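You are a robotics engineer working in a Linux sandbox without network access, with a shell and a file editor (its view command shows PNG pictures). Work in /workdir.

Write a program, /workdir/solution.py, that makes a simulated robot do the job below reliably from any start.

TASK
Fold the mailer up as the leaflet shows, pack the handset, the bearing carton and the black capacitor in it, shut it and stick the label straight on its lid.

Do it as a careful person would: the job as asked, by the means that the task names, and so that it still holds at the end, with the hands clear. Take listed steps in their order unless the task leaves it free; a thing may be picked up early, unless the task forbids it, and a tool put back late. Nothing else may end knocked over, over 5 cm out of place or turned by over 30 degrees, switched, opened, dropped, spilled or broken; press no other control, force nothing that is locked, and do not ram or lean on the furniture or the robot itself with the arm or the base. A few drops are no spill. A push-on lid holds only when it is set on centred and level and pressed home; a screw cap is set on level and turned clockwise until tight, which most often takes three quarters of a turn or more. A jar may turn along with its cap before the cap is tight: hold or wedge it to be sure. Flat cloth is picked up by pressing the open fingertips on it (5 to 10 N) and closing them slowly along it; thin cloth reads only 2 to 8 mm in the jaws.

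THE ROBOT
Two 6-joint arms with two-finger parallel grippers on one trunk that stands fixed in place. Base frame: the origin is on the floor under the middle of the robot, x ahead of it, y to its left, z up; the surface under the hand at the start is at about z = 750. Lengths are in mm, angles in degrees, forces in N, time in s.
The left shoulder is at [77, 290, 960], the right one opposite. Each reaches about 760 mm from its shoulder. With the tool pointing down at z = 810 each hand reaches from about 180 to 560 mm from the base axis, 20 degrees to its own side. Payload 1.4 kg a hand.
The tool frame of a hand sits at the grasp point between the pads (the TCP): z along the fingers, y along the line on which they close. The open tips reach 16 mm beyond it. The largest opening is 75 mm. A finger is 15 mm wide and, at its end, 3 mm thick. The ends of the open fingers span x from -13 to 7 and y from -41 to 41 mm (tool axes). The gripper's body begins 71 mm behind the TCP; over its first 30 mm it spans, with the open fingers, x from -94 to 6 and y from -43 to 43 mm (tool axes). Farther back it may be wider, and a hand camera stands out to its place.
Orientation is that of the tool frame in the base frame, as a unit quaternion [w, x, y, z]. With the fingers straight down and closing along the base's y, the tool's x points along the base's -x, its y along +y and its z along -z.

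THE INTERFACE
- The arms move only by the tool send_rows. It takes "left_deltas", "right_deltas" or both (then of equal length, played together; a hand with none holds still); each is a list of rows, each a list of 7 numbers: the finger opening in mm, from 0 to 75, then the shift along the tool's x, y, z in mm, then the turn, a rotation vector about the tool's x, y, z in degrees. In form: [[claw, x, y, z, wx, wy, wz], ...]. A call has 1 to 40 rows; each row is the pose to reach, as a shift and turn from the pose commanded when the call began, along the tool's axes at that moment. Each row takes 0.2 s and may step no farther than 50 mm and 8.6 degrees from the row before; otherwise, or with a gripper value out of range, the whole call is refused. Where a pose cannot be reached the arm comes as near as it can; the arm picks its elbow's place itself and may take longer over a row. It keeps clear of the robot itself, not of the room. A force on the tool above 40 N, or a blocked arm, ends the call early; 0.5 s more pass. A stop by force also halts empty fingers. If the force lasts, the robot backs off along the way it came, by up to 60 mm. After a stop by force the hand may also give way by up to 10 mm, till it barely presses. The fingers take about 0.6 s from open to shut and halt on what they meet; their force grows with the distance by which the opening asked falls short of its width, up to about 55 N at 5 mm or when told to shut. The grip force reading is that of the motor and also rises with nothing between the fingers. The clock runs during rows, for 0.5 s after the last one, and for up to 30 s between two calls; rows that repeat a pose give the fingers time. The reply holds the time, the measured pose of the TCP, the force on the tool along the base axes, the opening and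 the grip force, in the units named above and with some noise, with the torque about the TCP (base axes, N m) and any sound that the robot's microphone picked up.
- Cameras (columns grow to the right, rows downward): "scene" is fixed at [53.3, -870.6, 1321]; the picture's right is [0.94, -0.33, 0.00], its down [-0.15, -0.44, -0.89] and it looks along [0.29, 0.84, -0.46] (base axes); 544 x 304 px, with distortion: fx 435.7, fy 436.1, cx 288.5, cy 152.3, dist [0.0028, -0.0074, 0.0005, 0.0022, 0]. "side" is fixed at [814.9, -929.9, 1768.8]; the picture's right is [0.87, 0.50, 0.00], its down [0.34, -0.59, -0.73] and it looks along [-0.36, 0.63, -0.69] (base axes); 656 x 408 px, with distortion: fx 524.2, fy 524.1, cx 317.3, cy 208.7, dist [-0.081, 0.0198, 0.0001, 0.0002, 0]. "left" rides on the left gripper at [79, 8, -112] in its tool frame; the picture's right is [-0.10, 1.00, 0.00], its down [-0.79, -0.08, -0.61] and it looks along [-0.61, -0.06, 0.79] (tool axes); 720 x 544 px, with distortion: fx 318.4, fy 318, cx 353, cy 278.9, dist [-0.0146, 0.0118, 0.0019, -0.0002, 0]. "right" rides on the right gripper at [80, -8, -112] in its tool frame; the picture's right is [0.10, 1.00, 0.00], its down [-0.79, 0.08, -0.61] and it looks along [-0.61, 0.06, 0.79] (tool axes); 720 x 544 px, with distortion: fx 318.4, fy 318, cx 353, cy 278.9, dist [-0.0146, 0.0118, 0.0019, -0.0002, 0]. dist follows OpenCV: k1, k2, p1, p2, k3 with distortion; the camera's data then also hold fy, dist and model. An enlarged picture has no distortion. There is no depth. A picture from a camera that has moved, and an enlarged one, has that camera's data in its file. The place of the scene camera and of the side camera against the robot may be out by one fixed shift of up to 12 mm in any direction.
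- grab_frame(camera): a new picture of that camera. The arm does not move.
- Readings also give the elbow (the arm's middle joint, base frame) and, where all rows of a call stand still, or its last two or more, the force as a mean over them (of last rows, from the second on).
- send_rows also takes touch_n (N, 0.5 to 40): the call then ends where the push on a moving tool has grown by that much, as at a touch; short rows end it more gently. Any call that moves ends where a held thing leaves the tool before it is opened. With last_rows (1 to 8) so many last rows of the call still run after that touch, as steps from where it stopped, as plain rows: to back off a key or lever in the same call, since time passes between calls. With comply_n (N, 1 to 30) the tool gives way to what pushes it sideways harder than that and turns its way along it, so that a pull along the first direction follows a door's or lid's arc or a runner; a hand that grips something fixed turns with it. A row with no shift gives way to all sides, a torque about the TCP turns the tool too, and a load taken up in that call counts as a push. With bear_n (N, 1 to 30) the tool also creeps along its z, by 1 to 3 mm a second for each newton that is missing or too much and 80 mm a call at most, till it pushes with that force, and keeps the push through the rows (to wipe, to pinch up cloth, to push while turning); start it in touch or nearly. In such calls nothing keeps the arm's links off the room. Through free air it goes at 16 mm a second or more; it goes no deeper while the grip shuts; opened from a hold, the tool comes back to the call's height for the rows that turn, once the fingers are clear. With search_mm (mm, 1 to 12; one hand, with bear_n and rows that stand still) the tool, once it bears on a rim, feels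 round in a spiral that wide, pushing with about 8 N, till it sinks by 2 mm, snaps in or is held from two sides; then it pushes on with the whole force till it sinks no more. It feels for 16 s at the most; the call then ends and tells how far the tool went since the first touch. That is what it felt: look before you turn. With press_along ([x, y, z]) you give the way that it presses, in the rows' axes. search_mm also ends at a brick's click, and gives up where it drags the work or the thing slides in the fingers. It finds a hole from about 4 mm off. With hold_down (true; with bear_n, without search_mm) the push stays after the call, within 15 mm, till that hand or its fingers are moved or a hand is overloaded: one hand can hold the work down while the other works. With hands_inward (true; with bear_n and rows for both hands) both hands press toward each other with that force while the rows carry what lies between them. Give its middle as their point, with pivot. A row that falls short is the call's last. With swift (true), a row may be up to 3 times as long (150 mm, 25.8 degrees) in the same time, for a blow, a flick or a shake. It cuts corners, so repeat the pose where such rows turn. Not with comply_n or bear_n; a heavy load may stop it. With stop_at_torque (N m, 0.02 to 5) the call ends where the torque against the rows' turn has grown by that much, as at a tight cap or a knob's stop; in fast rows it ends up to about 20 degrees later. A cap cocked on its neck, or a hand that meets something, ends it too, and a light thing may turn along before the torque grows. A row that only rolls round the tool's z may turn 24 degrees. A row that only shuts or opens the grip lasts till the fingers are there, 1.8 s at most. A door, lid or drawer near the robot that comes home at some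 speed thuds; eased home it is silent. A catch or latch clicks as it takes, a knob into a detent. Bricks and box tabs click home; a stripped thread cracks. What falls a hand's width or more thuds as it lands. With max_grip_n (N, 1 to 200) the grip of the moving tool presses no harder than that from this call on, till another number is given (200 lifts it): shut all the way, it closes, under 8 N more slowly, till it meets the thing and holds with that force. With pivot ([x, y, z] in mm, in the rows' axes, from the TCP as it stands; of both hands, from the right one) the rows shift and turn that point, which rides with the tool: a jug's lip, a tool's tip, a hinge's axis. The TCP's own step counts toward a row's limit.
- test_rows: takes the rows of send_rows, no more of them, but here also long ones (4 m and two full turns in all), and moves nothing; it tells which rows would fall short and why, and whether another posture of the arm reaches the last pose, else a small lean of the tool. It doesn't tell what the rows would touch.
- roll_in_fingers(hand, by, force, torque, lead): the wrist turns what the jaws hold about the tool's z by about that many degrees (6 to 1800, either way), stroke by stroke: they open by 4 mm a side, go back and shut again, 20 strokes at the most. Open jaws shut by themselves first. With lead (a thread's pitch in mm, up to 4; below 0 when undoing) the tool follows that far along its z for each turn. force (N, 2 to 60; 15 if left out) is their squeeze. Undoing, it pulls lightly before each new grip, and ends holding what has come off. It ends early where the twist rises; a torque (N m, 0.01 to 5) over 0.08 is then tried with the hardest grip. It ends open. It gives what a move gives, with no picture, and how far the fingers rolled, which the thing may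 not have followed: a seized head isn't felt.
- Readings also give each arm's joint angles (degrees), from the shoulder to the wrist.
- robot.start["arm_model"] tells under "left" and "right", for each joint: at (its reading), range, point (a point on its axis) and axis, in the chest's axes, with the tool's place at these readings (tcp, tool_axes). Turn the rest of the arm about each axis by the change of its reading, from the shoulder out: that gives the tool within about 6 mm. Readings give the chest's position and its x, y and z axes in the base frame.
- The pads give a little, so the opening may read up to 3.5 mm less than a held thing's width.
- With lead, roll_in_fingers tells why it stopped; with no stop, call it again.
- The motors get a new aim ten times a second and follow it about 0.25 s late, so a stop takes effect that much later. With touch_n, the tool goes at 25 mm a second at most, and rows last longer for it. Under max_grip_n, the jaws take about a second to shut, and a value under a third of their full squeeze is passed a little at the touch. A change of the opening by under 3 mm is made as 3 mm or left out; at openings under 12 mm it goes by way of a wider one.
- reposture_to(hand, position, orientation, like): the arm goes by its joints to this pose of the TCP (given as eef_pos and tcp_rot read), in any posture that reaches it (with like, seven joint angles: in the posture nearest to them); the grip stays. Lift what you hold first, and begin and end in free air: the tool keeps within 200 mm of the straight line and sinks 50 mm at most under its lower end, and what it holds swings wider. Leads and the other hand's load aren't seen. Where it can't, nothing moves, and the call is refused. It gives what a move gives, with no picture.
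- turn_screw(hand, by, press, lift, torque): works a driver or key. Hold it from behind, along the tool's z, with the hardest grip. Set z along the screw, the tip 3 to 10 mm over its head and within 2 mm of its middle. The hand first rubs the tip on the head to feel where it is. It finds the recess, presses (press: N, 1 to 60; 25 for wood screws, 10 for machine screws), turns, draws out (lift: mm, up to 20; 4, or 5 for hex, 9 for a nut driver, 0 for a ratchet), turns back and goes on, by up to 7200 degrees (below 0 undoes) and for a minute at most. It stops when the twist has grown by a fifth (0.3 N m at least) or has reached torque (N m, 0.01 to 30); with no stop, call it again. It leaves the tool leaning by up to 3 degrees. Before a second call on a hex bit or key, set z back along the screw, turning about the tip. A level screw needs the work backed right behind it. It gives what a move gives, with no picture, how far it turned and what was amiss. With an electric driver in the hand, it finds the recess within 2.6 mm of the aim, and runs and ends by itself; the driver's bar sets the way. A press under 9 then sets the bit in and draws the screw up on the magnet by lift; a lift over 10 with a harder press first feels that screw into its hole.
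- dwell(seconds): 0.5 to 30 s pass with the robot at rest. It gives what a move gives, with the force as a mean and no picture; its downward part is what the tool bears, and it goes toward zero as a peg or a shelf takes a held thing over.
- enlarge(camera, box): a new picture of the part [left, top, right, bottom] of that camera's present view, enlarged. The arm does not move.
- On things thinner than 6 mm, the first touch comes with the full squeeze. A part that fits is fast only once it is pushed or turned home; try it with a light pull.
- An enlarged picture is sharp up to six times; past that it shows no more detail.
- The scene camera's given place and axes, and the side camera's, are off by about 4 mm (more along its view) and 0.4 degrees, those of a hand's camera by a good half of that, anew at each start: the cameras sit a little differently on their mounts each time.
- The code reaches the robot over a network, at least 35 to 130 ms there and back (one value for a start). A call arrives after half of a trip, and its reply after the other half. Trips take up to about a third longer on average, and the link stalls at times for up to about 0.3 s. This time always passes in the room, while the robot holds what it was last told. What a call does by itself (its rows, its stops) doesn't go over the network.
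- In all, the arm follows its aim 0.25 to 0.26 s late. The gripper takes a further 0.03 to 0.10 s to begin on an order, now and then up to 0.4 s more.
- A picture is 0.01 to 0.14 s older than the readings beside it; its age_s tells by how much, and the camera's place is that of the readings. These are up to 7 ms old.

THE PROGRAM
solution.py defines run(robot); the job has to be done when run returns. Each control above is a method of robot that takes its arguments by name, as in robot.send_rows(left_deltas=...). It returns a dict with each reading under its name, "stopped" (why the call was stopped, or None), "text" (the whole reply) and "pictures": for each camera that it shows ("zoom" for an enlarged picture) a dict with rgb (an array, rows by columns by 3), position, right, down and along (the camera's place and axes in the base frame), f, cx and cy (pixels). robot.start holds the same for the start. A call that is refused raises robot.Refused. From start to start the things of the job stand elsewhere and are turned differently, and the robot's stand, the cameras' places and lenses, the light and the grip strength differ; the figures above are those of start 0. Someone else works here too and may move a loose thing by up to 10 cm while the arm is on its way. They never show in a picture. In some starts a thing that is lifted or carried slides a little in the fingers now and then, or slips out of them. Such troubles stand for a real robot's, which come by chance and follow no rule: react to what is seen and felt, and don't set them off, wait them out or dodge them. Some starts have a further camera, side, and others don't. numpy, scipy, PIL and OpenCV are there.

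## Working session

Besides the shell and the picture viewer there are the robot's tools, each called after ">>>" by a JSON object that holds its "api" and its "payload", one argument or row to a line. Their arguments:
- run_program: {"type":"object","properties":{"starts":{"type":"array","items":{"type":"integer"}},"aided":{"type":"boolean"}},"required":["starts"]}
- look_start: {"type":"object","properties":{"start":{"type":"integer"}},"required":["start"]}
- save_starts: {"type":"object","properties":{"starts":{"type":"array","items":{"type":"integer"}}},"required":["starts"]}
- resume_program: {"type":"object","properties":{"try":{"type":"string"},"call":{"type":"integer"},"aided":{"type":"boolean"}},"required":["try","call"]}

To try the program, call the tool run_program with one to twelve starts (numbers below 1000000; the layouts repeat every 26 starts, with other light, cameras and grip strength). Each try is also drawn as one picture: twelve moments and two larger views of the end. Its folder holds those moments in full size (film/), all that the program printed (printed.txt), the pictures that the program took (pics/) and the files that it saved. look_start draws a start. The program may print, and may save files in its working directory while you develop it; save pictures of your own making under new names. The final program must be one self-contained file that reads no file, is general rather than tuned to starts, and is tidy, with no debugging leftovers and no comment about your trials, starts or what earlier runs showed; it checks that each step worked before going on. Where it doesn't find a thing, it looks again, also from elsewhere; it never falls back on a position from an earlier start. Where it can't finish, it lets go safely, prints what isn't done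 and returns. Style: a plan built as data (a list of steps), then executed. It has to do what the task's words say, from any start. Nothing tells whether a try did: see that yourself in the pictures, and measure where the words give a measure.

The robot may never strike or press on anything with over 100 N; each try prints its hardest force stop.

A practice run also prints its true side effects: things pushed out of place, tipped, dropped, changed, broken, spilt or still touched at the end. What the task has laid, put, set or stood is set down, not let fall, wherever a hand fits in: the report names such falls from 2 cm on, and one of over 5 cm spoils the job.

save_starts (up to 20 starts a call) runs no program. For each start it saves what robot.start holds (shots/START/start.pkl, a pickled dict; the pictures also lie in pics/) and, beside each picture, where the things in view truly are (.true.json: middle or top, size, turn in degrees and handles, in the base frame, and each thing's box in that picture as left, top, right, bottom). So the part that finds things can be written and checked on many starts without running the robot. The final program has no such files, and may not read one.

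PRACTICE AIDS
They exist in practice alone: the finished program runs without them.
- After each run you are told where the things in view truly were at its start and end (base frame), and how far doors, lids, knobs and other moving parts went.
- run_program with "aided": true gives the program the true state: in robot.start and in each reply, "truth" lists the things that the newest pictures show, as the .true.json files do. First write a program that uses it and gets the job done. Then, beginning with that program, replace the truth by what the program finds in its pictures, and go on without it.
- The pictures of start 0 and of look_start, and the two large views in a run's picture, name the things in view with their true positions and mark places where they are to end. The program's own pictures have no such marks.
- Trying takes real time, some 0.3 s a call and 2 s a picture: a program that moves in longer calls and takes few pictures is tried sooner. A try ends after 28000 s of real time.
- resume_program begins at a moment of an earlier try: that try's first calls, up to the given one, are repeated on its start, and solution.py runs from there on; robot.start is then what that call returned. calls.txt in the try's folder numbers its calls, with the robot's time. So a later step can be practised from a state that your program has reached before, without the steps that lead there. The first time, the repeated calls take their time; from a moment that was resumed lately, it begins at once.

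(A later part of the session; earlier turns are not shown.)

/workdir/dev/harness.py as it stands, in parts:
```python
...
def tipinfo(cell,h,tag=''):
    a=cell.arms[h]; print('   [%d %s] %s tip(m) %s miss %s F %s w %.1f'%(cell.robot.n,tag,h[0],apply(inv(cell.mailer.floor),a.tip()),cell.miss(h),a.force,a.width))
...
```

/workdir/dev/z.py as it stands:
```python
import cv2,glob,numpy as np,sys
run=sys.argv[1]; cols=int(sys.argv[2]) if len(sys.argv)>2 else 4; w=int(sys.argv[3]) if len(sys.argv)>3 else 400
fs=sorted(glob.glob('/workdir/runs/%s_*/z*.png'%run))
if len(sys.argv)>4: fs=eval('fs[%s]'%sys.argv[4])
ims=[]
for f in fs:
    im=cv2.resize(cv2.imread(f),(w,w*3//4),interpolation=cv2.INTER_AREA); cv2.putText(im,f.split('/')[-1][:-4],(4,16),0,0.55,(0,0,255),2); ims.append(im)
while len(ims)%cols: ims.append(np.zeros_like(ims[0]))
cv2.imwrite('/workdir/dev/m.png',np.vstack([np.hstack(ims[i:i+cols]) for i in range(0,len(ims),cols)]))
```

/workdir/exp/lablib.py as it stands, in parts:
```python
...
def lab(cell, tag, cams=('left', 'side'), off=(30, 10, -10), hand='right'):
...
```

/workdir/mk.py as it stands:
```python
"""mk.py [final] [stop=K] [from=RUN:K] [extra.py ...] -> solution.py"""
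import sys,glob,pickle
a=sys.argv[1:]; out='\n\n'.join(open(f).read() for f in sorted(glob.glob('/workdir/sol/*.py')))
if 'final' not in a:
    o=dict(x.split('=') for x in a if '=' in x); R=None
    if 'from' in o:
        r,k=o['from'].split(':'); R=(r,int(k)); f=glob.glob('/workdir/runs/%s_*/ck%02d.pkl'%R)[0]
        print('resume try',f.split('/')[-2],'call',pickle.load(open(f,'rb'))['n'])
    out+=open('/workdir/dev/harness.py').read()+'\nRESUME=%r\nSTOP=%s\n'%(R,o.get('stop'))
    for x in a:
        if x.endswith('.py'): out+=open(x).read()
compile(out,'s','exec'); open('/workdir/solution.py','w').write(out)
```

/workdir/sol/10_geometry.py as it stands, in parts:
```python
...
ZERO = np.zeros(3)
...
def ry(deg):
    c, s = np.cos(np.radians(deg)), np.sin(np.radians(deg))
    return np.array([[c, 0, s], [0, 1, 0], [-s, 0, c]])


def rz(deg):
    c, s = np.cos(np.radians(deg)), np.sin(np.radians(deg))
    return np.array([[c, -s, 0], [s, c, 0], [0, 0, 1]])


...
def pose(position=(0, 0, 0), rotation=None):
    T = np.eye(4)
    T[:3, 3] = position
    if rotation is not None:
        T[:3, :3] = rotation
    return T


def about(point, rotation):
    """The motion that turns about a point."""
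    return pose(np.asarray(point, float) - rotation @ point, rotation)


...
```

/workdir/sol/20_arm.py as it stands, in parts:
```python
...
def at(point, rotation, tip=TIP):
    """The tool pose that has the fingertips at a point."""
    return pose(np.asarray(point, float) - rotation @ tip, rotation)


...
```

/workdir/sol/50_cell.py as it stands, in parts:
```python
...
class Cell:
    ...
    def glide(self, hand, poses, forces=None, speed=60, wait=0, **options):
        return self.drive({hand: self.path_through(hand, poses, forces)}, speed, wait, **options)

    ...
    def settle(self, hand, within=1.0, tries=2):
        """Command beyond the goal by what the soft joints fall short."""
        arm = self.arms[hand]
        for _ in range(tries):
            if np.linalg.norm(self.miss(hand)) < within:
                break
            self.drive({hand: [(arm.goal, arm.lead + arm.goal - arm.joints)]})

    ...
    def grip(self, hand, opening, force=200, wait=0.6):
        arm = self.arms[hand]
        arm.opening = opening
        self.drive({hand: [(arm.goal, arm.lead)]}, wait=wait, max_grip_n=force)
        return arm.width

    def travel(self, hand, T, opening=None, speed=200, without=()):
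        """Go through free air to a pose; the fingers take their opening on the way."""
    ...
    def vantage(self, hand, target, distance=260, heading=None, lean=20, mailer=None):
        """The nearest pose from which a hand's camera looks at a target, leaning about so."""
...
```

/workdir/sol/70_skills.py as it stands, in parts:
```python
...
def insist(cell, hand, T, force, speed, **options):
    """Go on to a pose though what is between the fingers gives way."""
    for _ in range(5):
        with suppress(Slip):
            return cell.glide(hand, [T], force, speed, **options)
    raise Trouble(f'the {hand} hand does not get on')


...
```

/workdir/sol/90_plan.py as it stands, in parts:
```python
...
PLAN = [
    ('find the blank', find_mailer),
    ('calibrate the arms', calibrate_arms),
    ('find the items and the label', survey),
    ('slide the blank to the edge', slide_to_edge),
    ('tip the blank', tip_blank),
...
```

>>> {"api": "resume_program", "payload": {
  "try": "049_start4",
  "call": 895,
  "aided": true
}}

```text
start 4: the program ran to its end; ended at 904 s after 46 calls; force stops 0; side effects: none; picture: runs/057_start4/film.png
truly, at the start (base frame, mm): mailer middle [437.0, 10.0, 763.0], turned -90.0 degrees; handset middle [420.0, 396.0, 770.0], turned -44.0 degrees; mailer inside top [441.0, 10.0, 764.0], turned -90.0 degrees; bearing carton middle [320.0, 214.0, 770.0], turned 106.0 degrees; black capacitor middle [486.0, 304.0, 771.0], turned -36.0 degrees; label middle [477.0, -310.0, 837.0], turned -90.0 degrees; mailer right front ear middle [352.0, -98.0, 763.0], turned to -0.0 degrees (shut 90.0, open 0.0); mailer front wall middle [350.0, 10.0, 763.0], turned to 0.0 degrees (shut 90.0, open 0.0); mailer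 left front ear middle [352.0, 118.0, 763.0], turned to -0.0 degrees (shut 90.0, open 0.0); mailer left inner wall middle [437.0, 193.0, 763.0], turned to -0.0 degrees (shut 90.0, open 0.0); mailer left wall top middle [437.0, 160.0, 763.0], turned to -0.0 degrees (shut 90.0, open 0.0); mailer left outer wall middle [437.0, 127.0, 763.0], turned to 0.0 degrees (shut 90.0, open 0.0); mailer right outer wall middle [437.0, -107.0, 763.0], turned to 0.0 degrees (shut 90.0, open 0.0); mailer right wall top middle [437.0, -140.0, 763.0], turned to -0.0 degrees (shut 90.0, open 0.0); mailer right inner wall middle [437.0, -173.0, 763.0], turned to -0.0 degrees (shut 90.0, open 0.0); mailer left back ear middle [522.0, 118.0, 763.0], turned to 0.0 degrees (shut 90.0, open 0.0)
truly, at the end (base frame, mm): label middle [477.0, -310.0, 837.0], turned -90.0 degrees; label feeder middle [510.0, -310.0, 799.0], turned -90.0 degrees; mailer right wall top middle [429.0, -6.0, 825.0], turned to 87.7 degrees (shut 90.0, open 0.0); mailer right outer wall middle [430.0, -8.0, 794.0], turned to 89.6 degrees (shut 90.0, open 0.0); mailer lid middle [410.0, 76.0, 823.0], turned to 91.3 degrees (shut 90.0, open 0.0); mailer front wall middle [356.0, 63.0, 794.0], turned to 89.4 degrees (shut 90.0, open 0.0); packing board middle [520.0, 10.0, 756.0], turned -90.0 degrees; mailer back wall middle [465.0, 88.0, 794.0], turned to 91.2 degrees (shut 90.0, open 0.0); mailer left wall top middle [392.0, 158.0, 825.0], turned to 81.9 degrees (shut 90.0, open 0.0); mailer left inner wall middle [393.0, 155.0, 795.0], turned to 97.3 degrees (shut 90.0, open 0.0); mailer left outer wall middle [391.0, 160.0, 794.0], turned to 89.6 degrees (shut 90.0, open 0.0)
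truly, parts that move: mailer right front ear turns from 90 (shut) to 0 (open) degrees: -0 at the start, -0 to -0 on the way, -0 at the end; mailer front wall turns from 90 (shut) to 0 (open) degrees: 0 at the start, 0 to 89.4 on the way, 89.4 at the end; mailer left front ear turns from 90 (shut) to 0 (open) degrees: -0 at the start, -0 to -0 on the way, -0 at the end; mailer left inner wall turns from 90 (shut) to 0 (open) degrees: -0 at the start, -0 to 97.3 on the way, 97.3 at the end; mailer left wall top turns from 90 (shut) to 0 (open) degrees: -0 at the start, -0 to 81.9 on the way, 81.9 at the end; mailer left outer wall turns from 90 (shut) to 0 (open) degrees: 0 at the start, 0 to 89.6 on the way, 89.6 at the end; mailer right outer wall turns from 90 (shut) to 0 (open) degrees: 0 at the start, 0 to 89.6 on the way, 89.6 at the end; mailer right wall top turns from 90 (shut) to 0 (open) degrees: -0 at the start, -0 to 87.7 on the way, 87.7 at the end
== 38 take (call 895)
  p25_0_0  label [ 470.7 -312.1  837. ] y-90 t0 [836.0, 838.0]| feeder [ 503.7 -312.1  799. ] y-90 t0 [762.0, 837.0]| tip [ 437.2 -278.9  848. ] miss [-0.1  1.2 -2.5] [ 0.3 -1.1 -1.5] 0.0
  p25_0_10 label [ 470.7 -312.1  837. ] y-90 t0 [836.0, 838.0]| feeder [ 503.7 -312.1  799. ] y-90 t0 [762.0, 837.0]| tip [ 438.  -278.8  857.5] miss [-0.9  1.  -1.9] [ 0.1 -1.1 -1.5] 0.0
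  p25_3_20 label [ 470.7 -312.1  837. ] y-90 t0 [836.0, 838.0]| feeder [ 503.7 -312.1  799. ] y-90 t0 [762.0, 837.0]| tip [ 440.1 -278.3  867.1] miss [-0.   0.6 -1.6] [ 0.4  0.  -1. ] 0.0
  p45_0_0  label [ 470.7 -312.1  837. ] y-90 t0 [836.0, 838.0]| feeder [ 503.7 -312.1  799. ] y-90 t0 [762.0, 837.0]| tip [ 441.1 -278.1  852. ] miss [-0.   0.3 -0.8] [ 0.  -0.4 -1.6] 0.0
  p45_3_10 label [ 470.7 -312.1  837. ] y-90 t0 [836.0, 838.0]| feeder [ 503.7 -312.1  799. ] y-90 t0 [762.0, 837.0]| tip [ 443.3 -278.3  860.7] miss [0.8 0.5 0.5] [-0.9 -0.6 -1. ] 0.0
  p45_8_22 label [ 470.7 -312.1  837. ] y-90 t0 [836.0, 838.0]| feeder [ 503.7 -312.1  799. ] y-90 t0 [762.0, 837.0]| tip [ 448.5 -278.7  872.6] miss [0.6 0.9 0.7] [ 0.3  0.2 -1.4] 0.0
  p70_0_0  label [ 470.7 -312.1  837. ] y-90 t0 [836.0, 838.0]| feeder [ 503.7 -312.1  799. ] y-90 t0 [762.0, 837.0]| tip [ 447.8 -278.3  854.2] miss [0.7 0.4 1.8] [-1.9 -0.9 -0.1] 0.0
  p70_8_10 label [ 470.7 -312.1  837. ] y-90 t0 [836.0, 838.0]| feeder [ 503.7 -312.1  799. ] y-90 t0 [762.0, 837.0]| tip [ 455.7 -278.2  865.2] miss [0.8 0.3 0.8] [-1.8  0.5 -1. ] 0.0
  p70_16_20 label [ 470.7 -312.1  837. ] y-90 t0 [836.0, 838.0]| feeder [ 503.7 -312.1  799. ] y-90 t0 [762.0, 837.0]| tip [ 463.7 -278.4  875.2] miss [0.8 0.5 0.9] [-1.8 -1.8 -0.3] 0.0
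  p70_30_30 label [ 470.7 -312.1  837. ] y-90 t0 [836.0, 838.0]| feeder [ 503.7 -312.1  799. ] y-90 t0 [762.0, 837.0]| tip [ 478.  -277.9  885.8] miss [0.5 0.1 0.3] [-2.2  0.7  0. ] 0.0
  end      label [ 470.7 -312.1  837. ] y-90 t0 [836.0, 838.0]| feeder [ 503.7 -312.1  799. ] y-90 t0 [762.0, 837.0]| tip [ 478.  -277.9  885.8] miss [0.5 0.1 0.3] [-2.2  0.7  0. ] 0.0
   [941 t903 real 56 cpu 1] M [403.9  73.9 762.4] yaw 13.0 front 89/89 back 91/91 lid 92/91 tuck 90/? LW 94/? RW 92/?
```

```bash
cd /workdir && python3 dev/z.py 057 4 400
```

```text
(no output)
```

View /workdir/dev/m.png

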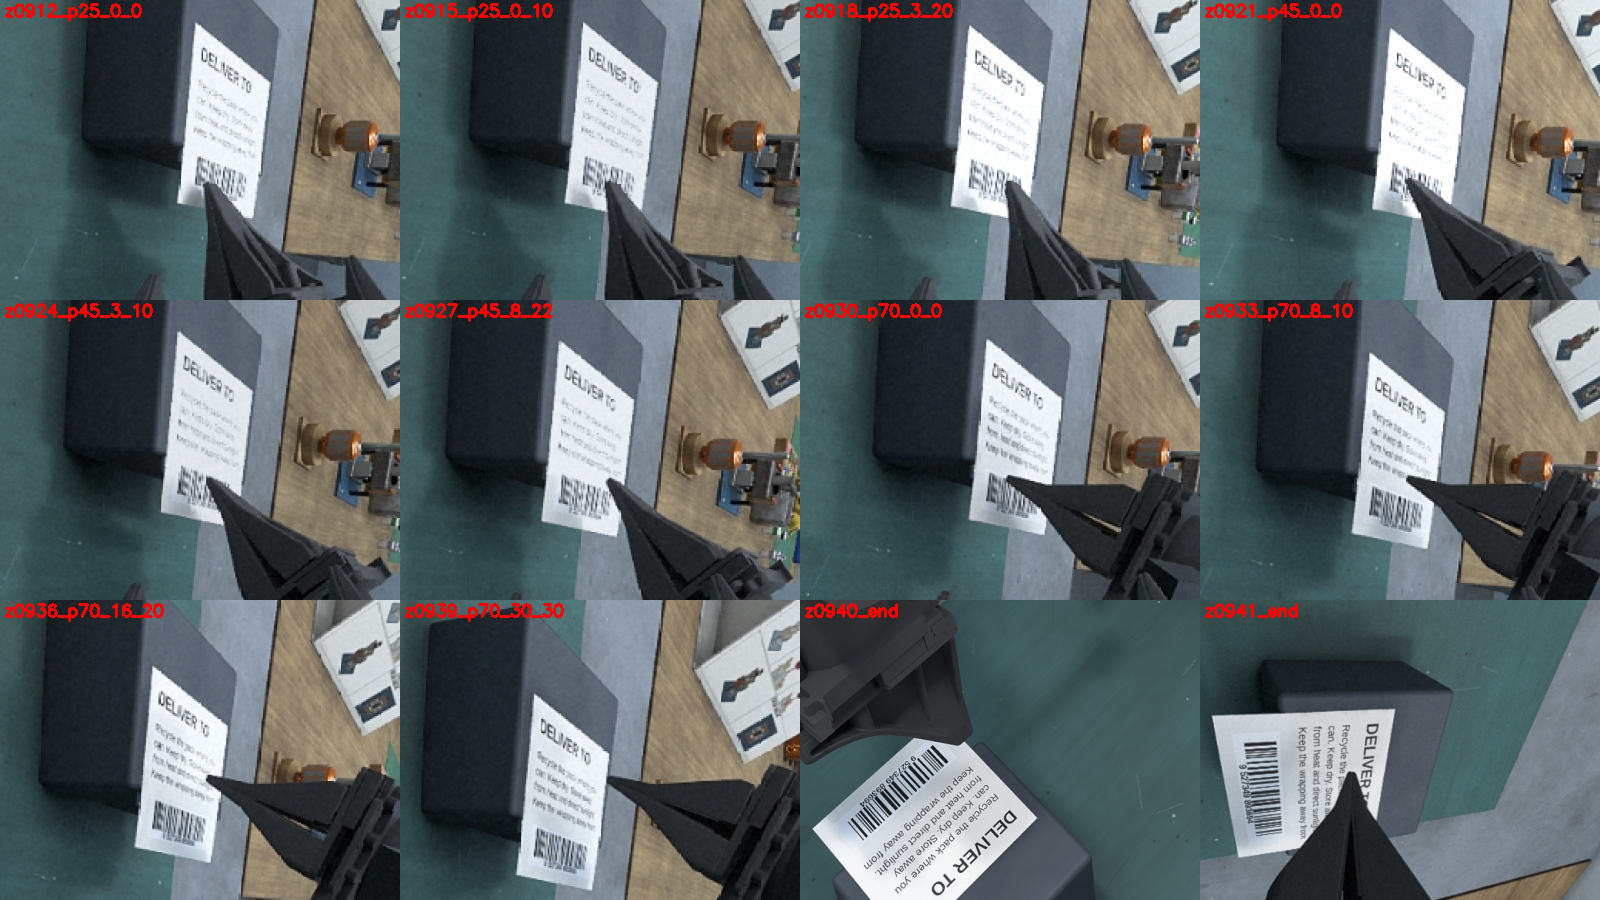

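```bash
cd /workdir && cat > exp/e22.py <<'E'
def take(cell):
    L = cell.label[:3, 3]; R = ry(14) @ rz(15) @ [[0, 0, 1], [1, 0, 0], [0, 1, 0]]
    R = ry(25) @ [[0, 0, 1], [1, 0, 0], [0, 1, 0]]
    for Y in (36, -36, 18):
        G = at(L + (-37, Y, -14), R)
        cell.travel('right', pose((-35, 0, 0)) @ G, 0)
        if Y == 36: cell.travel('left', cell.vantage('left', cell.label[:3, 3] + (-20, 0, 20), 330, heading=-90, lean=70))
        cell.glide('right', [pose((0, 0, -4)) @ G], speed=40); cell.settle('right')
        for dz in (0, 10, 18, 28):
            insist(cell, 'right', pose((dz / 8, 0, dz)) @ G, ZERO, 20, wait=0.2)
            lab(cell, 'y%d_%d' % (Y, dz), ('left',), off=(15, 0, 0))
        cell.glide('right', [pose((-40, 0, 28)) @ G], speed=60)
PLAN[37:] = [('x', None), ('take', take)]
E
python3 mk.py from=049:38 exp/lablib.py exp/e22.py
```

```text
resume try 049_start4 call 895
```

>>> {"api": "resume_program", "payload": {
  "try": "049_start4",
  "call": 895,
  "aided": true
}}

```text
start 4: the program ran to its end; ended at 919 s after 70 calls; force stops 0; side effects: none; picture: runs/058_start4/film.png
truly, at the start (base frame, mm): mailer middle [437.0, 10.0, 763.0], turned -90.0 degrees; handset middle [420.0, 396.0, 770.0], turned -44.0 degrees; mailer inside top [441.0, 10.0, 764.0], turned -90.0 degrees; bearing carton middle [320.0, 214.0, 770.0], turned 106.0 degrees; black capacitor middle [486.0, 304.0, 771.0], turned -36.0 degrees; label middle [477.0, -310.0, 837.0], turned -90.0 degrees; mailer right front ear middle [352.0, -98.0, 763.0], turned to -0.0 degrees (shut 90.0, open 0.0); mailer front wall middle [350.0, 10.0, 763.0], turned to 0.0 degrees (shut 90.0, open 0.0); mailer left front ear middle [352.0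, 118.0, 763.0], turned to -0.0 degrees (shut 90.0, open 0.0); mailer left inner wall middle [437.0, 193.0, 763.0], turned to -0.0 degrees (shut 90.0, open 0.0); mailer left wall top middle [437.0, 160.0, 763.0], turned to -0.0 degrees (shut 90.0, open 0.0); mailer left outer wall middle [437.0, 127.0, 763.0], turned to 0.0 degrees (shut 90.0, open 0.0); mailer right outer wall middle [437.0, -107.0, 763.0], turned to 0.0 degrees (shut 90.0, open 0.0); mailer right wall top middle [437.0, -140.0, 763.0], turned to -0.0 degrees (shut 90.0, open 0.0); mailer right inner wall middle [437.0, -173.0, 763.0], turned to -0.0 degrees (shut 90.0, open 0.0); mailer left back ear middle [522.0, 118.0, 763.0], turned to 0.0 degrees (shut 90.0, open 0.0)
truly, at the end (base frame, mm): label middle [477.0, -310.0, 837.0], turned -90.0 degrees; label feeder middle [510.0, -310.0, 799.0], turned -90.0 degrees; mailer right wall top middle [429.0, -6.0, 825.0], turned to 87.7 degrees (shut 90.0, open 0.0); mailer right outer wall middle [430.0, -8.0, 794.0], turned to 89.6 degrees (shut 90.0, open 0.0); mailer lid middle [410.0, 76.0, 823.0], turned to 91.3 degrees (shut 90.0, open 0.0); mailer front wall middle [356.0, 63.0, 794.0], turned to 89.4 degrees (shut 90.0, open 0.0); packing board middle [519.0, 10.0, 756.0], turned -90.0 degrees; mailer back wall middle [465.0, 88.0, 794.0], turned to 91.2 degrees (shut 90.0, open 0.0); mailer left wall top middle [392.0, 158.0, 825.0], turned to 81.9 degrees (shut 90.0, open 0.0); mailer left inner wall middle [393.0, 155.0, 795.0], turned to 97.3 degrees (shut 90.0, open 0.0); new armature middle [569.0, -710.0, 828.0], turned -90.0 degrees
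truly, parts that move: mailer right front ear turns from 90 (shut) to 0 (open) degrees: -0 at the start, -0 to -0 on the way, -0 at the end; mailer front wall turns from 90 (shut) to 0 (open) degrees: 0 at the start, 0 to 89.4 on the way, 89.4 at the end; mailer left front ear turns from 90 (shut) to 0 (open) degrees: -0 at the start, -0 to -0 on the way, -0 at the end; mailer left inner wall turns from 90 (shut) to 0 (open) degrees: -0 at the start, -0 to 97.3 on the way, 97.3 at the end; mailer left wall top turns from 90 (shut) to 0 (open) degrees: -0 at the start, -0 to 81.9 on the way, 81.9 at the end; mailer left outer wall turns from 90 (shut) to 0 (open) degrees: 0 at the start, 0 to 89.6 on the way, 89.6 at the end; mailer right outer wall turns from 90 (shut) to 0 (open) degrees: 0 at the start, 0 to 89.6 on the way, 89.6 at the end; mailer right wall top turns from 90 (shut) to 0 (open) degrees: -0 at the start, -0 to 87.7 on the way, 87.7 at the end
== 38 take (call 895)
  y36_0    label [ 470.7 -312.1  837. ] y-90 t0 [836.0, 838.0]| feeder [ 503.7 -312.1  799. ] y-90 t0 [762.0, 837.0]| tip [ 434.2 -277.6  823.1] miss [ 0.8 -0.4 -0.1] [ 0.5 -0.4 -2.3] 0.0
  y36_10   label [ 470.7 -312.1  841. ] y-90 t0 [836.0, 845.0]| feeder [ 503.7 -312.1  799. ] y-90 t0 [762.0, 837.0]| tip [ 435.2 -278.   834.3] miss [ 1.   0.  -1.3] [-0.2  0.7  0.2] 0.0
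  y36_18   label [ 470.7 -312.1  845. ] y-90 t0 [836.0, 853.0]| feeder [ 503.7 -312.1  799. ] y-90 t0 [762.0, 837.0]| tip [ 437.5 -278.3  842.9] miss [-0.3  0.4 -2. ] [-1.5 -0.2 -1.3] 0.0
  y36_28   label [ 470.7 -312.1  849. ] y-90 t0 [836.0, 861.0]| feeder [ 503.7 -312.1  799. ] y-90 t0 [762.0, 837.0]| tip [ 438.8 -277.8  851. ] miss [-0.3 -0.2 -0. ] [-0.5  0.2 -2.6] 0.0
  y-36_0   label [ 470.7 -312.1  837. ] y-90 t0 [836.0, 838.0]| feeder [ 503.7 -312.1  799. ] y-90 t0 [762.0, 837.0]| tip [ 434.1 -349.5  822.8] miss [ 0.8 -0.5  0.1] [ 0.9 -0.7 -1.9] 0.0
  y-36_10  label [ 470.7 -312.1  840. ] y-90 t0 [836.0, 844.0]| feeder [ 503.7 -312.1  799. ] y-90 t0 [762.0, 837.0]| tip [ 435.3 -349.8  833.2] miss [ 0.9 -0.2 -0.3] [ 0.9  0.1 -2.7] 0.0
  y-36_18  label [ 470.7 -312.1  845. ] y-90 t0 [836.0, 853.0]| feeder [ 503.7 -312.1  799. ] y-90 t0 [762.0, 837.0]| tip [ 437.8 -350.6  843.1] miss [-0.6  0.6 -2.2] [ 0.5 -1.  -0.8] 0.0
  y-36_28  label [ 470.7 -312.1  849. ] y-90 t0 [836.0, 861.0]| feeder [ 503.7 -312.1  799. ] y-90 t0 [762.0, 837.0]| tip [ 439.  -350.1  851.5] miss [-0.6  0.1 -0.6] [ 0.   0.  -2.5] 0.0
  y18_0    label [ 470.7 -312.1  837. ] y-90 t0 [836.0, 838.0]| feeder [ 503.7 -312.1  799. ] y-90 t0 [762.0, 837.0]| tip [ 434.2 -296.3  823.2] miss [ 0.7  0.3 -0.3] [ 0.8 -0.1 -3. ] 0.0
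  y18_10   label [ 470.7 -312.1  840. ] y-90 t0 [836.0, 845.0]| feeder [ 503.7 -312.1  799. ] y-90 t0 [762.0, 837.0]| tip [ 435.4 -296.4  833.8] miss [ 0.8  0.4 -0.9] [ 0.7 -0.2 -1.4] 0.0
  y18_18   label [ 470.7 -312.1  845. ] y-90 t0 [836.0, 853.0]| feeder [ 503.7 -312.1  799. ] y-90 t0 [762.0, 837.0]| tip [ 437.6 -296.4  842.9] miss [-0.4  0.4 -1.9] [ 0.2 -1.1  0.1] 0.0
  y18_28   label [ 470.7 -312.1  849. ] y-90 t0 [836.0, 862.0]| feeder [ 503.7 -312.1  799. ] y-90 t0 [762.0, 837.0]| tip [ 438.8 -296.6  852.1] miss [-0.4  0.6 -1.1] [-0.7 -0.9 -1.8] 0.0
   [965 t919 real 84 cpu 1] M [403.9  73.9 762.4] yaw 13.0 front 89/89 back 91/91 lid 92/91 tuck 90/? LW 94/? RW 92/92
```

```bash
cd /workdir && python3 dev/z.py 058 4 400
```

```text
(no output)
```

View /workdir/dev/m.png

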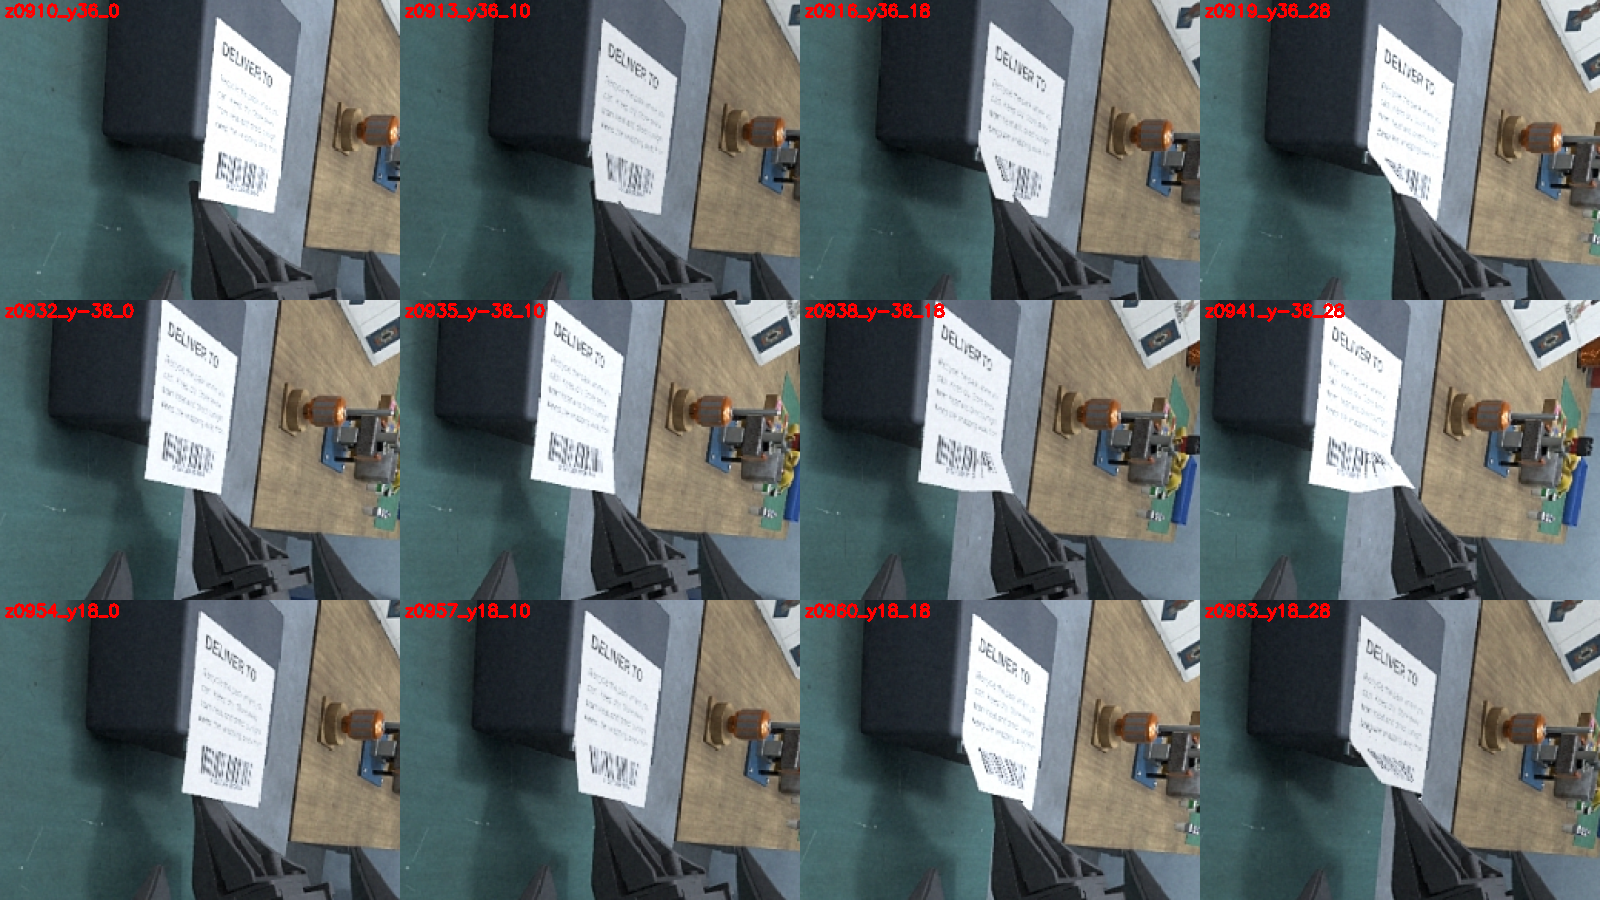

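```bash
cd /workdir && cat > exp/e22.py <<'E'
Y = 36
def grip_at(cell, pitch):
    return cell.label @ about((-16.7, 0, 0), ry(pitch)) @ at((-35, Y, 0), np.array([[0, 0, 1], [1, 0, 0], [0, 1, 0.]]))
def take(cell):
    L = cell.label[:3, 3]; R = ry(25) @ [[0, 0, 1], [1, 0, 0], [0, 1, 0]]
    G = at(L + (-37, Y, 0), R)
    cell.travel('right', pose((-30, 0, 5)) @ G, 25)
    cell.travel('left', cell.vantage('left', cell.label[:3, 3] + (-20, 0, 20), 330, heading=-90, lean=70))
    cell.glide('right', [G, grip_at(cell, 25)], speed=40); cell.settle('right')
    lab(cell, 'around', ('left',), off=(15, 0, -10))
    cell.grip('right', 0, 7, 1.6)
    lab(cell, 'shut', ('left',), off=(15, 0, -10))
    cell.grip('right', 0, 25, 0.4)
    def free():
        c = {t['name']: np.array(t['centre']) for t in cell.robot.truth}
        return abs(c['label feeder'][0] - c['label'][0] - 33) > 4
    for p, dx, dz in ((25, 0, 10), (25, 4, 20), (25, 10, 32), (25, 18, 45), (45, 0, 0), (45, 10, 22), (70, 0, 0), (70, 16, 20), (70, 30, 30)):
        insist(cell, 'right', pose((dx, 0, dz)) @ grip_at(cell, p), ZERO, 40, wait=0.2)
        lab(cell, 'p%d_%d_%d' % (p, dx, dz), ('left',), off=(15, 0, -10))
        if free(): break
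    lab(cell, 'end', ('side',))
PLAN[37:] = [('x', None), ('take', take)]
E
python3 mk.py from=049:38 exp/lablib.py exp/e22.py
```

```text
resume try 049_start4 call 895
```

>>> {"api": "resume_program", "payload": {
  "try": "049_start4",
  "call": 895,
  "aided": true
}}

```text
start 4: the program ran to its end; ended at 905 s after 46 calls; force stops 0; side effects: none; picture: runs/059_start4/film.png
truly, at the start (base frame, mm): mailer middle [437.0, 10.0, 763.0], turned -90.0 degrees; handset middle [420.0, 396.0, 770.0], turned -44.0 degrees; mailer inside top [441.0, 10.0, 764.0], turned -90.0 degrees; bearing carton middle [320.0, 214.0, 770.0], turned 106.0 degrees; black capacitor middle [486.0, 304.0, 771.0], turned -36.0 degrees; label middle [477.0, -310.0, 837.0], turned -90.0 degrees; mailer right front ear middle [352.0, -98.0, 763.0], turned to -0.0 degrees (shut 90.0, open 0.0); mailer front wall middle [350.0, 10.0, 763.0], turned to 0.0 degrees (shut 90.0, open 0.0); mailer left front ear middle [352.0, 118.0, 763.0], turned to -0.0 degrees (shut 90.0, open 0.0); mailer left inner wall middle [437.0, 193.0, 763.0], turned to -0.0 degrees (shut 90.0, open 0.0); mailer left wall top middle [437.0, 160.0, 763.0], turned to -0.0 degrees (shut 90.0, open 0.0); mailer left outer wall middle [437.0, 127.0, 763.0], turned to 0.0 degrees (shut 90.0, open 0.0); mailer right outer wall middle [437.0, -107.0, 763.0], turned to 0.0 degrees (shut 90.0, open 0.0); mailer right wall top middle [437.0, -140.0, 763.0], turned to -0.0 degrees (shut 90.0, open 0.0); mailer right inner wall middle [437.0, -173.0, 763.0], turned to -0.0 degrees (shut 90.0, open 0.0); mailer left back ear middle [522.0, 118.0, 763.0], turned to 0.0 degrees (shut 90.0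, open 0.0)
truly, at the end (base frame, mm): label middle [477.0, -310.0, 837.0], turned -90.0 degrees; label feeder middle [510.0, -310.0, 799.0], turned -90.0 degrees; mailer right wall top middle [429.0, -6.0, 825.0], turned to 87.7 degrees (shut 90.0, open 0.0); mailer right outer wall middle [430.0, -8.0, 794.0], turned to 89.6 degrees (shut 90.0, open 0.0); mailer lid middle [410.0, 76.0, 823.0], turned to 91.3 degrees (shut 90.0, open 0.0); mailer front wall middle [356.0, 63.0, 794.0], turned to 89.4 degrees (shut 90.0, open 0.0); packing board middle [519.0, 10.0, 756.0], turned -90.0 degrees; mailer back wall middle [465.0, 88.0, 794.0], turned to 91.2 degrees (shut 90.0, open 0.0); mailer left wall top middle [392.0, 158.0, 825.0], turned to 81.9 degrees (shut 90.0, open 0.0); mailer left inner wall middle [393.0, 155.0, 795.0], turned to 97.3 degrees (shut 90.0, open 0.0); mailer left outer wall middle [391.0, 160.0, 794.0], turned to 89.6 degrees (shut 90.0, open 0.0)
truly, parts that move: mailer right front ear turns from 90 (shut) to 0 (open) degrees: -0 at the start, -0 to -0 on the way, -0 at the end; mailer front wall turns from 90 (shut) to 0 (open) degrees: 0 at the start, 0 to 89.4 on the way, 89.4 at the end; mailer left front ear turns from 90 (shut) to 0 (open) degrees: -0 at the start, -0 to -0 on the way, -0 at the end; mailer left inner wall turns from 90 (shut) to 0 (open) degrees: -0 at the start, -0 to 97.3 on the way, 97.3 at the end; mailer left wall top turns from 90 (shut) to 0 (open) degrees: -0 at the start, -0 to 81.9 on the way, 81.9 at the end; mailer left outer wall turns from 90 (shut) to 0 (open) degrees: 0 at the start, 0 to 89.6 on the way, 89.6 at the end; mailer right outer wall turns from 90 (shut) to 0 (open) degrees: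 0 at the start, 0 to 89.6 on the way, 89.6 at the end; mailer right wall top turns from 90 (shut) to 0 (open) degrees: -0 at the start, -0 to 87.7 on the way, 87.7 at the end
== 38 take (call 895)
  around   label [ 470.7 -312.1  837. ] y-90 t0 [836.0, 838.0]| feeder [ 503.7 -312.1  799. ] y-90 t0 [762.0, 837.0]| tip [ 442.3 -278.9  850.4] miss [-3.4  1.1 -5.8] [-0.8  1.6  4.1] 24.7
  shut     label [ 470.7 -312.1  837. ] y-90 t0 [836.0, 838.0]| feeder [ 503.7 -312.1  799. ] y-90 t0 [762.0, 837.0]| tip [ 436.8 -277.5  839.8] miss [ 2.1 -0.3  4.9] [ 0.1 -0.7  1.3] 0.0
  p25_0_10 label [ 470.7 -312.1  837. ] y-90 t0 [836.0, 838.0]| feeder [ 503.7 -312.1  799. ] y-90 t0 [762.0, 837.0]| tip [ 439.3 -277.9  855.7] miss [-0.4  0.1 -1. ] [ 0.1 -0.5 -0.9] 0.0
  p25_4_20 label [ 470.7 -312.1  837. ] y-90 t0 [836.0, 838.0]| feeder [ 503.7 -312.1  799. ] y-90 t0 [762.0, 837.0]| tip [ 442.7 -277.6  865.7] miss [ 0.2 -0.2 -1. ] [ 0.4  0.  -1. ] 0.0
  p25_10_32 label [ 470.7 -312.1  837. ] y-90 t0 [836.0, 838.0]| feeder [ 503.7 -312.1  799. ] y-90 t0 [762.0, 837.0]| tip [ 448.2 -277.9  877.4] miss [ 0.7  0.2 -0.8] [-0.6  0.  -2. ] 0.0
  p25_18_45 label [ 470.7 -312.1  837. ] y-90 t0 [836.0, 838.0]| feeder [ 503.7 -312.1  799. ] y-90 t0 [762.0, 837.0]| tip [ 456.  -278.1  891.1] miss [ 0.9  0.3 -1.5] [ 0.6  0.2 -2.4] 0.0
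  p45_0_0  label [ 470.7 -312.1  837. ] y-90 t0 [836.0, 838.0]| feeder [ 503.7 -312.1  799. ] y-90 t0 [762.0, 837.0]| tip [ 442.8 -278.7  849.7] miss [-0.3  0.9  0.1] [-1.1 -0.7 -0.1] 0.0
  p45_10_22 label [ 470.7 -312.1  837. ] y-90 t0 [836.0, 838.0]| feeder [ 503.7 -312.1  799. ] y-90 t0 [762.0, 837.0]| tip [ 452.2 -278.6  871.2] miss [0.3 0.8 0.6] [-0.2 -0.7 -2.8] 0.0
  p70_0_0  label [ 470.7 -312.1  837. ] y-90 t0 [836.0, 838.0]| feeder [ 503.7 -312.1  799. ] y-90 t0 [762.0, 837.0]| tip [ 448.5 -278.   853.7] miss [0.7 0.2 0.4] [-2.1  0.4 -0.9] 0.0
  p70_16_20 label [ 470.7 -312.1  837. ] y-90 t0 [836.0, 838.0]| feeder [ 503.7 -312.1  799. ] y-90 t0 [762.0, 837.0]| tip [ 464.5 -278.5  873.6] miss [0.6 0.6 0.6] [-1.5  0.   0.1] 0.0
  p70_30_30 label [ 470.7 -312.1  837. ] y-90 t0 [836.0, 838.0]| feeder [ 503.7 -312.1  799. ] y-90 t0 [762.0, 837.0]| tip [ 478.7 -278.8  883.3] miss [0.5 1.  0.9] [-2.3 -0.2 -1.6] 0.0
  end      label [ 470.7 -312.1  837. ] y-90 t0 [836.0, 838.0]| feeder [ 503.7 -312.1  799. ] y-90 t0 [762.0, 837.0]| tip [ 478.7 -278.8  883.3] miss [0.5 1.  0.9] [-2.3 -0.2 -1.6] 0.0
   [941 t904 real 54 cpu 1] M [403.9  73.9 762.4] yaw 13.0 front 89/89 back 91/91 lid 92/91 tuck 90/? LW 94/? RW 92/92
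```

```bash
cd /workdir && python3 dev/z.py 059 4 400
```

```text
(no output)
```

View /workdir/dev/m.png

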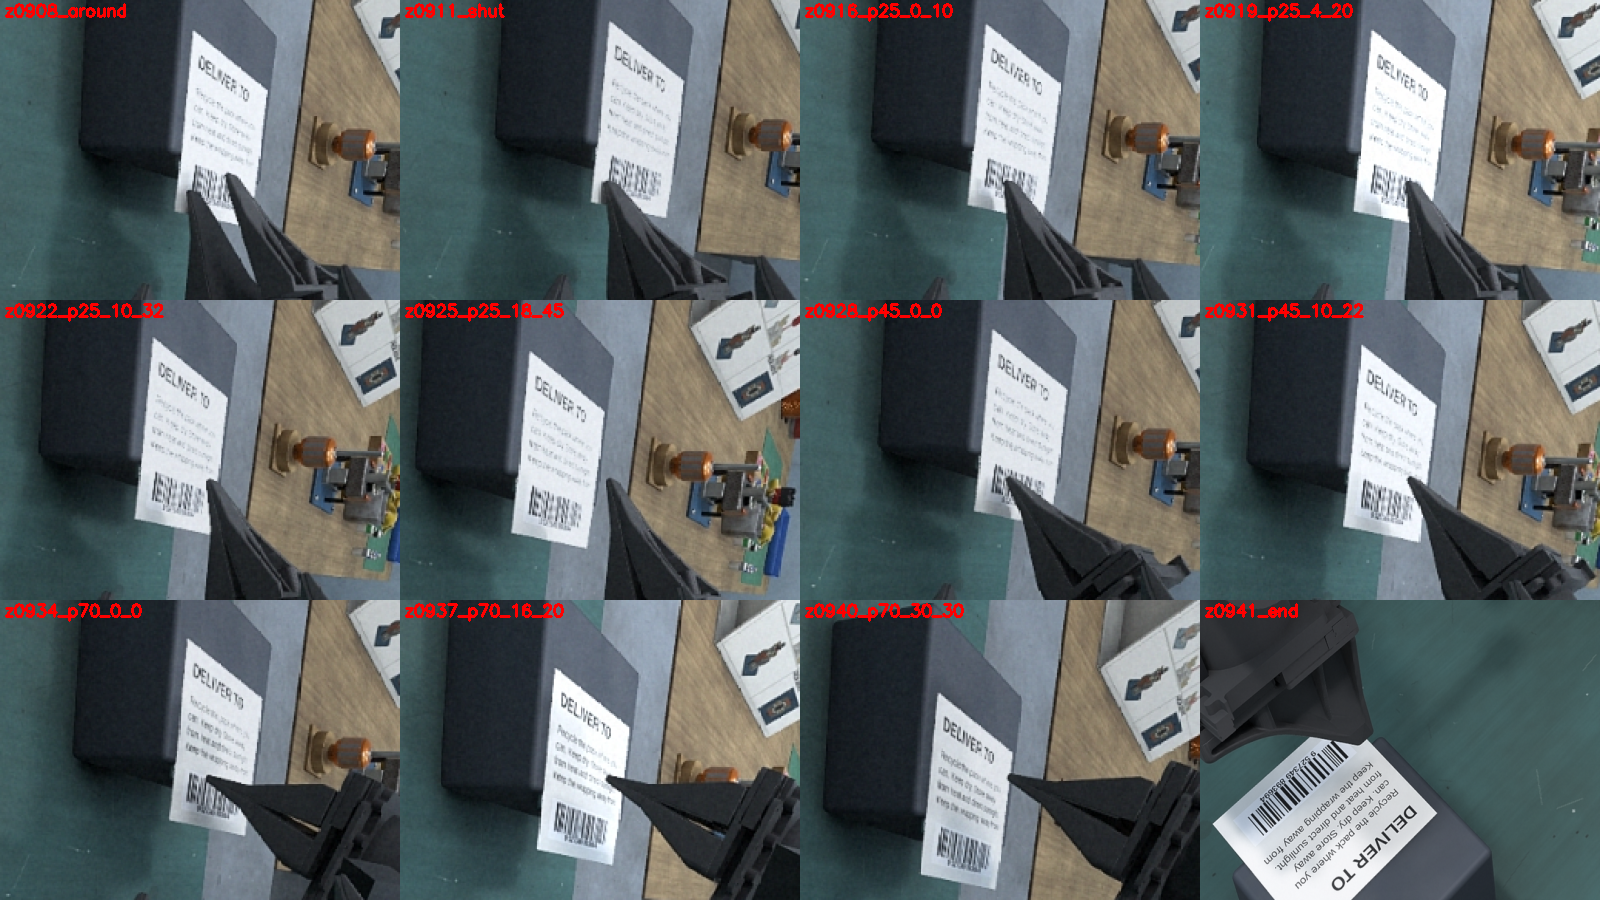

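```bash
cd /workdir && python3 - <<'E'
s=open('exp/e22.py').read()
s=s.replace("G = at(L + (-37, Y, 0), R)","G = at(L + (-37, Y, -3), R)").replace("pose((-30, 0, 5)) @ G, 25)","pose((-32, 0, 0)) @ G, 30)")
s=s.replace("    cell.glide('right', [G, grip_at(cell, 25)], speed=40); cell.settle('right')","    tipinfo(cell, 'right'); cell.settle('right'); cell.glide('right', [G, grip_at(cell, 25)], speed=40); cell.settle('right')")
open('exp/e22.py','w').write(s)
E
python3 mk.py from=049:38 exp/lablib.py exp/e22.py
```

```text
resume try 049_start4 call 895
```

>>> {"api": "resume_program", "payload": {
  "try": "049_start4",
  "call": 895,
  "aided": true
}}

```text
start 4: the program ran to its end; ended at 908 s after 50 calls; force stops 0; side effects: none; picture: runs/060_start4/film.png
truly, at the start (base frame, mm): mailer middle [437.0, 10.0, 763.0], turned -90.0 degrees; handset middle [420.0, 396.0, 770.0], turned -44.0 degrees; mailer inside top [441.0, 10.0, 764.0], turned -90.0 degrees; bearing carton middle [320.0, 214.0, 770.0], turned 106.0 degrees; black capacitor middle [486.0, 304.0, 771.0], turned -36.0 degrees; label middle [477.0, -310.0, 837.0], turned -90.0 degrees; mailer right front ear middle [352.0, -98.0, 763.0], turned to -0.0 degrees (shut 90.0, open 0.0); mailer front wall middle [350.0, 10.0, 763.0], turned to 0.0 degrees (shut 90.0, open 0.0); mailer left front ear middle [352.0, 118.0, 763.0], turned to -0.0 degrees (shut 90.0, open 0.0); mailer left inner wall middle [437.0, 193.0, 763.0], turned to -0.0 degrees (shut 90.0, open 0.0); mailer left wall top middle [437.0, 160.0, 763.0], turned to -0.0 degrees (shut 90.0, open 0.0); mailer left outer wall middle [437.0, 127.0, 763.0], turned to 0.0 degrees (shut 90.0, open 0.0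); mailer right outer wall middle [437.0, -107.0, 763.0], turned to 0.0 degrees (shut 90.0, open 0.0); mailer right wall top middle [437.0, -140.0, 763.0], turned to -0.0 degrees (shut 90.0, open 0.0); mailer right inner wall middle [437.0, -173.0, 763.0], turned to -0.0 degrees (shut 90.0, open 0.0); mailer left back ear middle [522.0, 118.0, 763.0], turned to 0.0 degrees (shut 90.0, open 0.0)
truly, at the end (base frame, mm): label middle [477.0, -310.0, 837.0], turned -90.0 degrees; label feeder middle [510.0, -310.0, 799.0], turned -90.0 degrees; mailer right wall top middle [429.0, -6.0, 825.0], turned to 87.7 degrees (shut 90.0, open 0.0); mailer right outer wall middle [430.0, -8.0, 794.0], turned to 89.6 degrees (shut 90.0, open 0.0); mailer lid middle [410.0, 76.0, 823.0], turned to 91.3 degrees (shut 90.0, open 0.0); mailer front wall middle [356.0, 63.0, 794.0], turned to 89.4 degrees (shut 90.0, open 0.0); packing board middle [520.0, 10.0, 756.0], turned -90.0 degrees; mailer back wall middle [465.0, 88.0, 794.0], turned to 91.2 degrees (shut 90.0, open 0.0); mailer left wall top middle [392.0, 158.0, 825.0], turned to 81.9 degrees (shut 90.0, open 0.0); mailer left inner wall middle [393.0, 155.0, 795.0], turned to 97.3 degrees (shut 90.0, open 0.0); mailer left outer wall middle [391.0, 160.0, 794.0], turned to 89.6 degrees (shut 90.0, open 0.0)
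truly, parts that move: mailer right front ear turns from 90 (shut) to 0 (open) degrees: -0 at the start, -0 to -0 on the way, -0 at the end; mailer front wall turns from 90 (shut) to 0 (open) degrees: 0 at the start, 0 to 89.4 on the way, 89.4 at the end; mailer left front ear turns from 90 (shut) to 0 (open) degrees: -0 at the start, -0 to -0 on the way, -0 at the end; mailer left inner wall turns from 90 (shut) to 0 (open) degrees: -0 at the start, -0 to 97.3 on the way, 97.3 at the end; mailer left wall top turns from 90 (shut) to 0 (open) degrees: -0 at the start, -0 to 81.9 on the way, 81.9 at the end; mailer left outer wall turns from 90 (shut) to 0 (open) degrees: 0 at the start, 0 to 89.6 on the way, 89.6 at the end; mailer right outer wall turns from 90 (shut) to 0 (open) degrees: 0 at the start, 0 to 89.6 on the way, 89.6 at the end; mailer right wall top turns from 90 (shut) to 0 (open) degrees: -0 at the start, -0 to 87.7 on the way, 87.7 at the end
== 38 take (call 895)
   [901 ] r tip(m) [ -52.2 -352.9   93.5] miss [-29.8   4.1 -20.4] F [ 0.  -0.3  1.6] w 30.0
  around   label [ 470.7 -312.1  837. ] y-90 t0 [836.0, 838.0]| feeder [ 503.7 -312.1  799. ] y-90 t0 [762.0, 837.0]| tip [ 432.5 -278.2  850. ] miss [ 6.4  0.4 -5.3] [-4.6 -2.2  6.3] 29.3
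  shut     label [ 470.7 -312.1  837. ] y-90 t0 [836.0, 838.0]| feeder [ 503.7 -312.1  799. ] y-90 t0 [762.0, 837.0]| tip [ 427.4 -277.5  837. ] miss [11.5 -0.3  7.7] [-1.1 -2.   5.7] 0.0
  p25_0_10 label [ 470.7 -312.1  837. ] y-90 t0 [836.0, 838.0]| feeder [ 503.7 -312.1  799. ] y-90 t0 [762.0, 837.0]| tip [ 439.6 -278.5  856.5] miss [-0.7  0.7 -1.8] [-1.1  0.9 -2.7] 0.0
  p25_4_20 label [ 470.7 -312.1  837. ] y-90 t0 [836.0, 838.0]| feeder [ 503.7 -312.1  799. ] y-90 t0 [762.0, 837.0]| tip [ 442.8 -278.1  866.5] miss [ 0.1  0.4 -1.8] [-0.3  0.2 -1.2] 0.0
  p25_10_32 label [ 470.7 -312.1  837. ] y-90 t0 [836.0, 838.0]| feeder [ 503.7 -312.1  799. ] y-90 t0 [762.0, 837.0]| tip [ 449.2 -278.   877.8] miss [-0.3  0.2 -1.2] [-0.1  0.  -0.8] 0.0
  p25_18_45 label [ 470.7 -312.1  837. ] y-90 t0 [836.0, 838.0]| feeder [ 503.7 -312.1  799. ] y-90 t0 [762.0, 837.0]| tip [ 455.9 -278.2  889.8] miss [ 1.   0.5 -0.1] [-0.2 -0.5 -1.5] 0.0
  p45_0_0  label [ 470.7 -312.1  837. ] y-90 t0 [836.0, 838.0]| feeder [ 503.7 -312.1  799. ] y-90 t0 [762.0, 837.0]| tip [ 442.  -278.4  848.2] miss [0.5 0.6 1.7] [-1.4 -0.1 -0.4] 0.0
  p45_10_22 label [ 470.7 -312.1  837. ] y-90 t0 [836.0, 838.0]| feeder [ 503.7 -312.1  799. ] y-90 t0 [762.0, 837.0]| tip [ 452.  -278.3  871.3] miss [0.5 0.5 0.5] [ 0.4  0.3 -1.5] 0.0
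  p70_0_0  label [ 470.7 -312.1  837. ] y-90 t0 [836.0, 838.0]| feeder [ 503.7 -312.1  799. ] y-90 t0 [762.0, 837.0]| tip [ 449.3 -278.1  852.5] miss [-0.1  0.3  1.6] [-2.   0.7 -0.4] 0.0
  p70_16_20 label [ 470.7 -312.1  837. ] y-90 t0 [836.0, 838.0]| feeder [ 503.7 -312.1  799. ] y-90 t0 [762.0, 837.0]| tip [ 464.8 -277.5  873.7] miss [ 0.4 -0.3  0.5] [-2.6  0.2  0. ] 0.0
  p70_30_30 label [ 470.7 -312.1  837. ] y-90 t0 [836.0, 838.0]| feeder [ 503.7 -312.1  799. ] y-90 t0 [762.0, 837.0]| tip [ 479.6 -278.   883.4] miss [-0.5  0.2  0.8] [-0.1 -0.3 -0.5] 0.0
  end      label [ 470.7 -312.1  837. ] y-90 t0 [836.0, 838.0]| feeder [ 503.7 -312.1  799. ] y-90 t0 [762.0, 837.0]| tip [ 479.6 -278.   883.4] miss [-0.5  0.2  0.8] [-0.1 -0.3 -0.5] 0.0
   [945 t908 real 66 cpu 1] M [403.9  73.9 762.4] yaw 13.0 front 89/89 back 91/91 lid 92/91 tuck 90/? LW 94/? RW 92/92
```

```bash
cd /workdir && python3 dev/z.py 060 4 400
```

```text
(no output)
```

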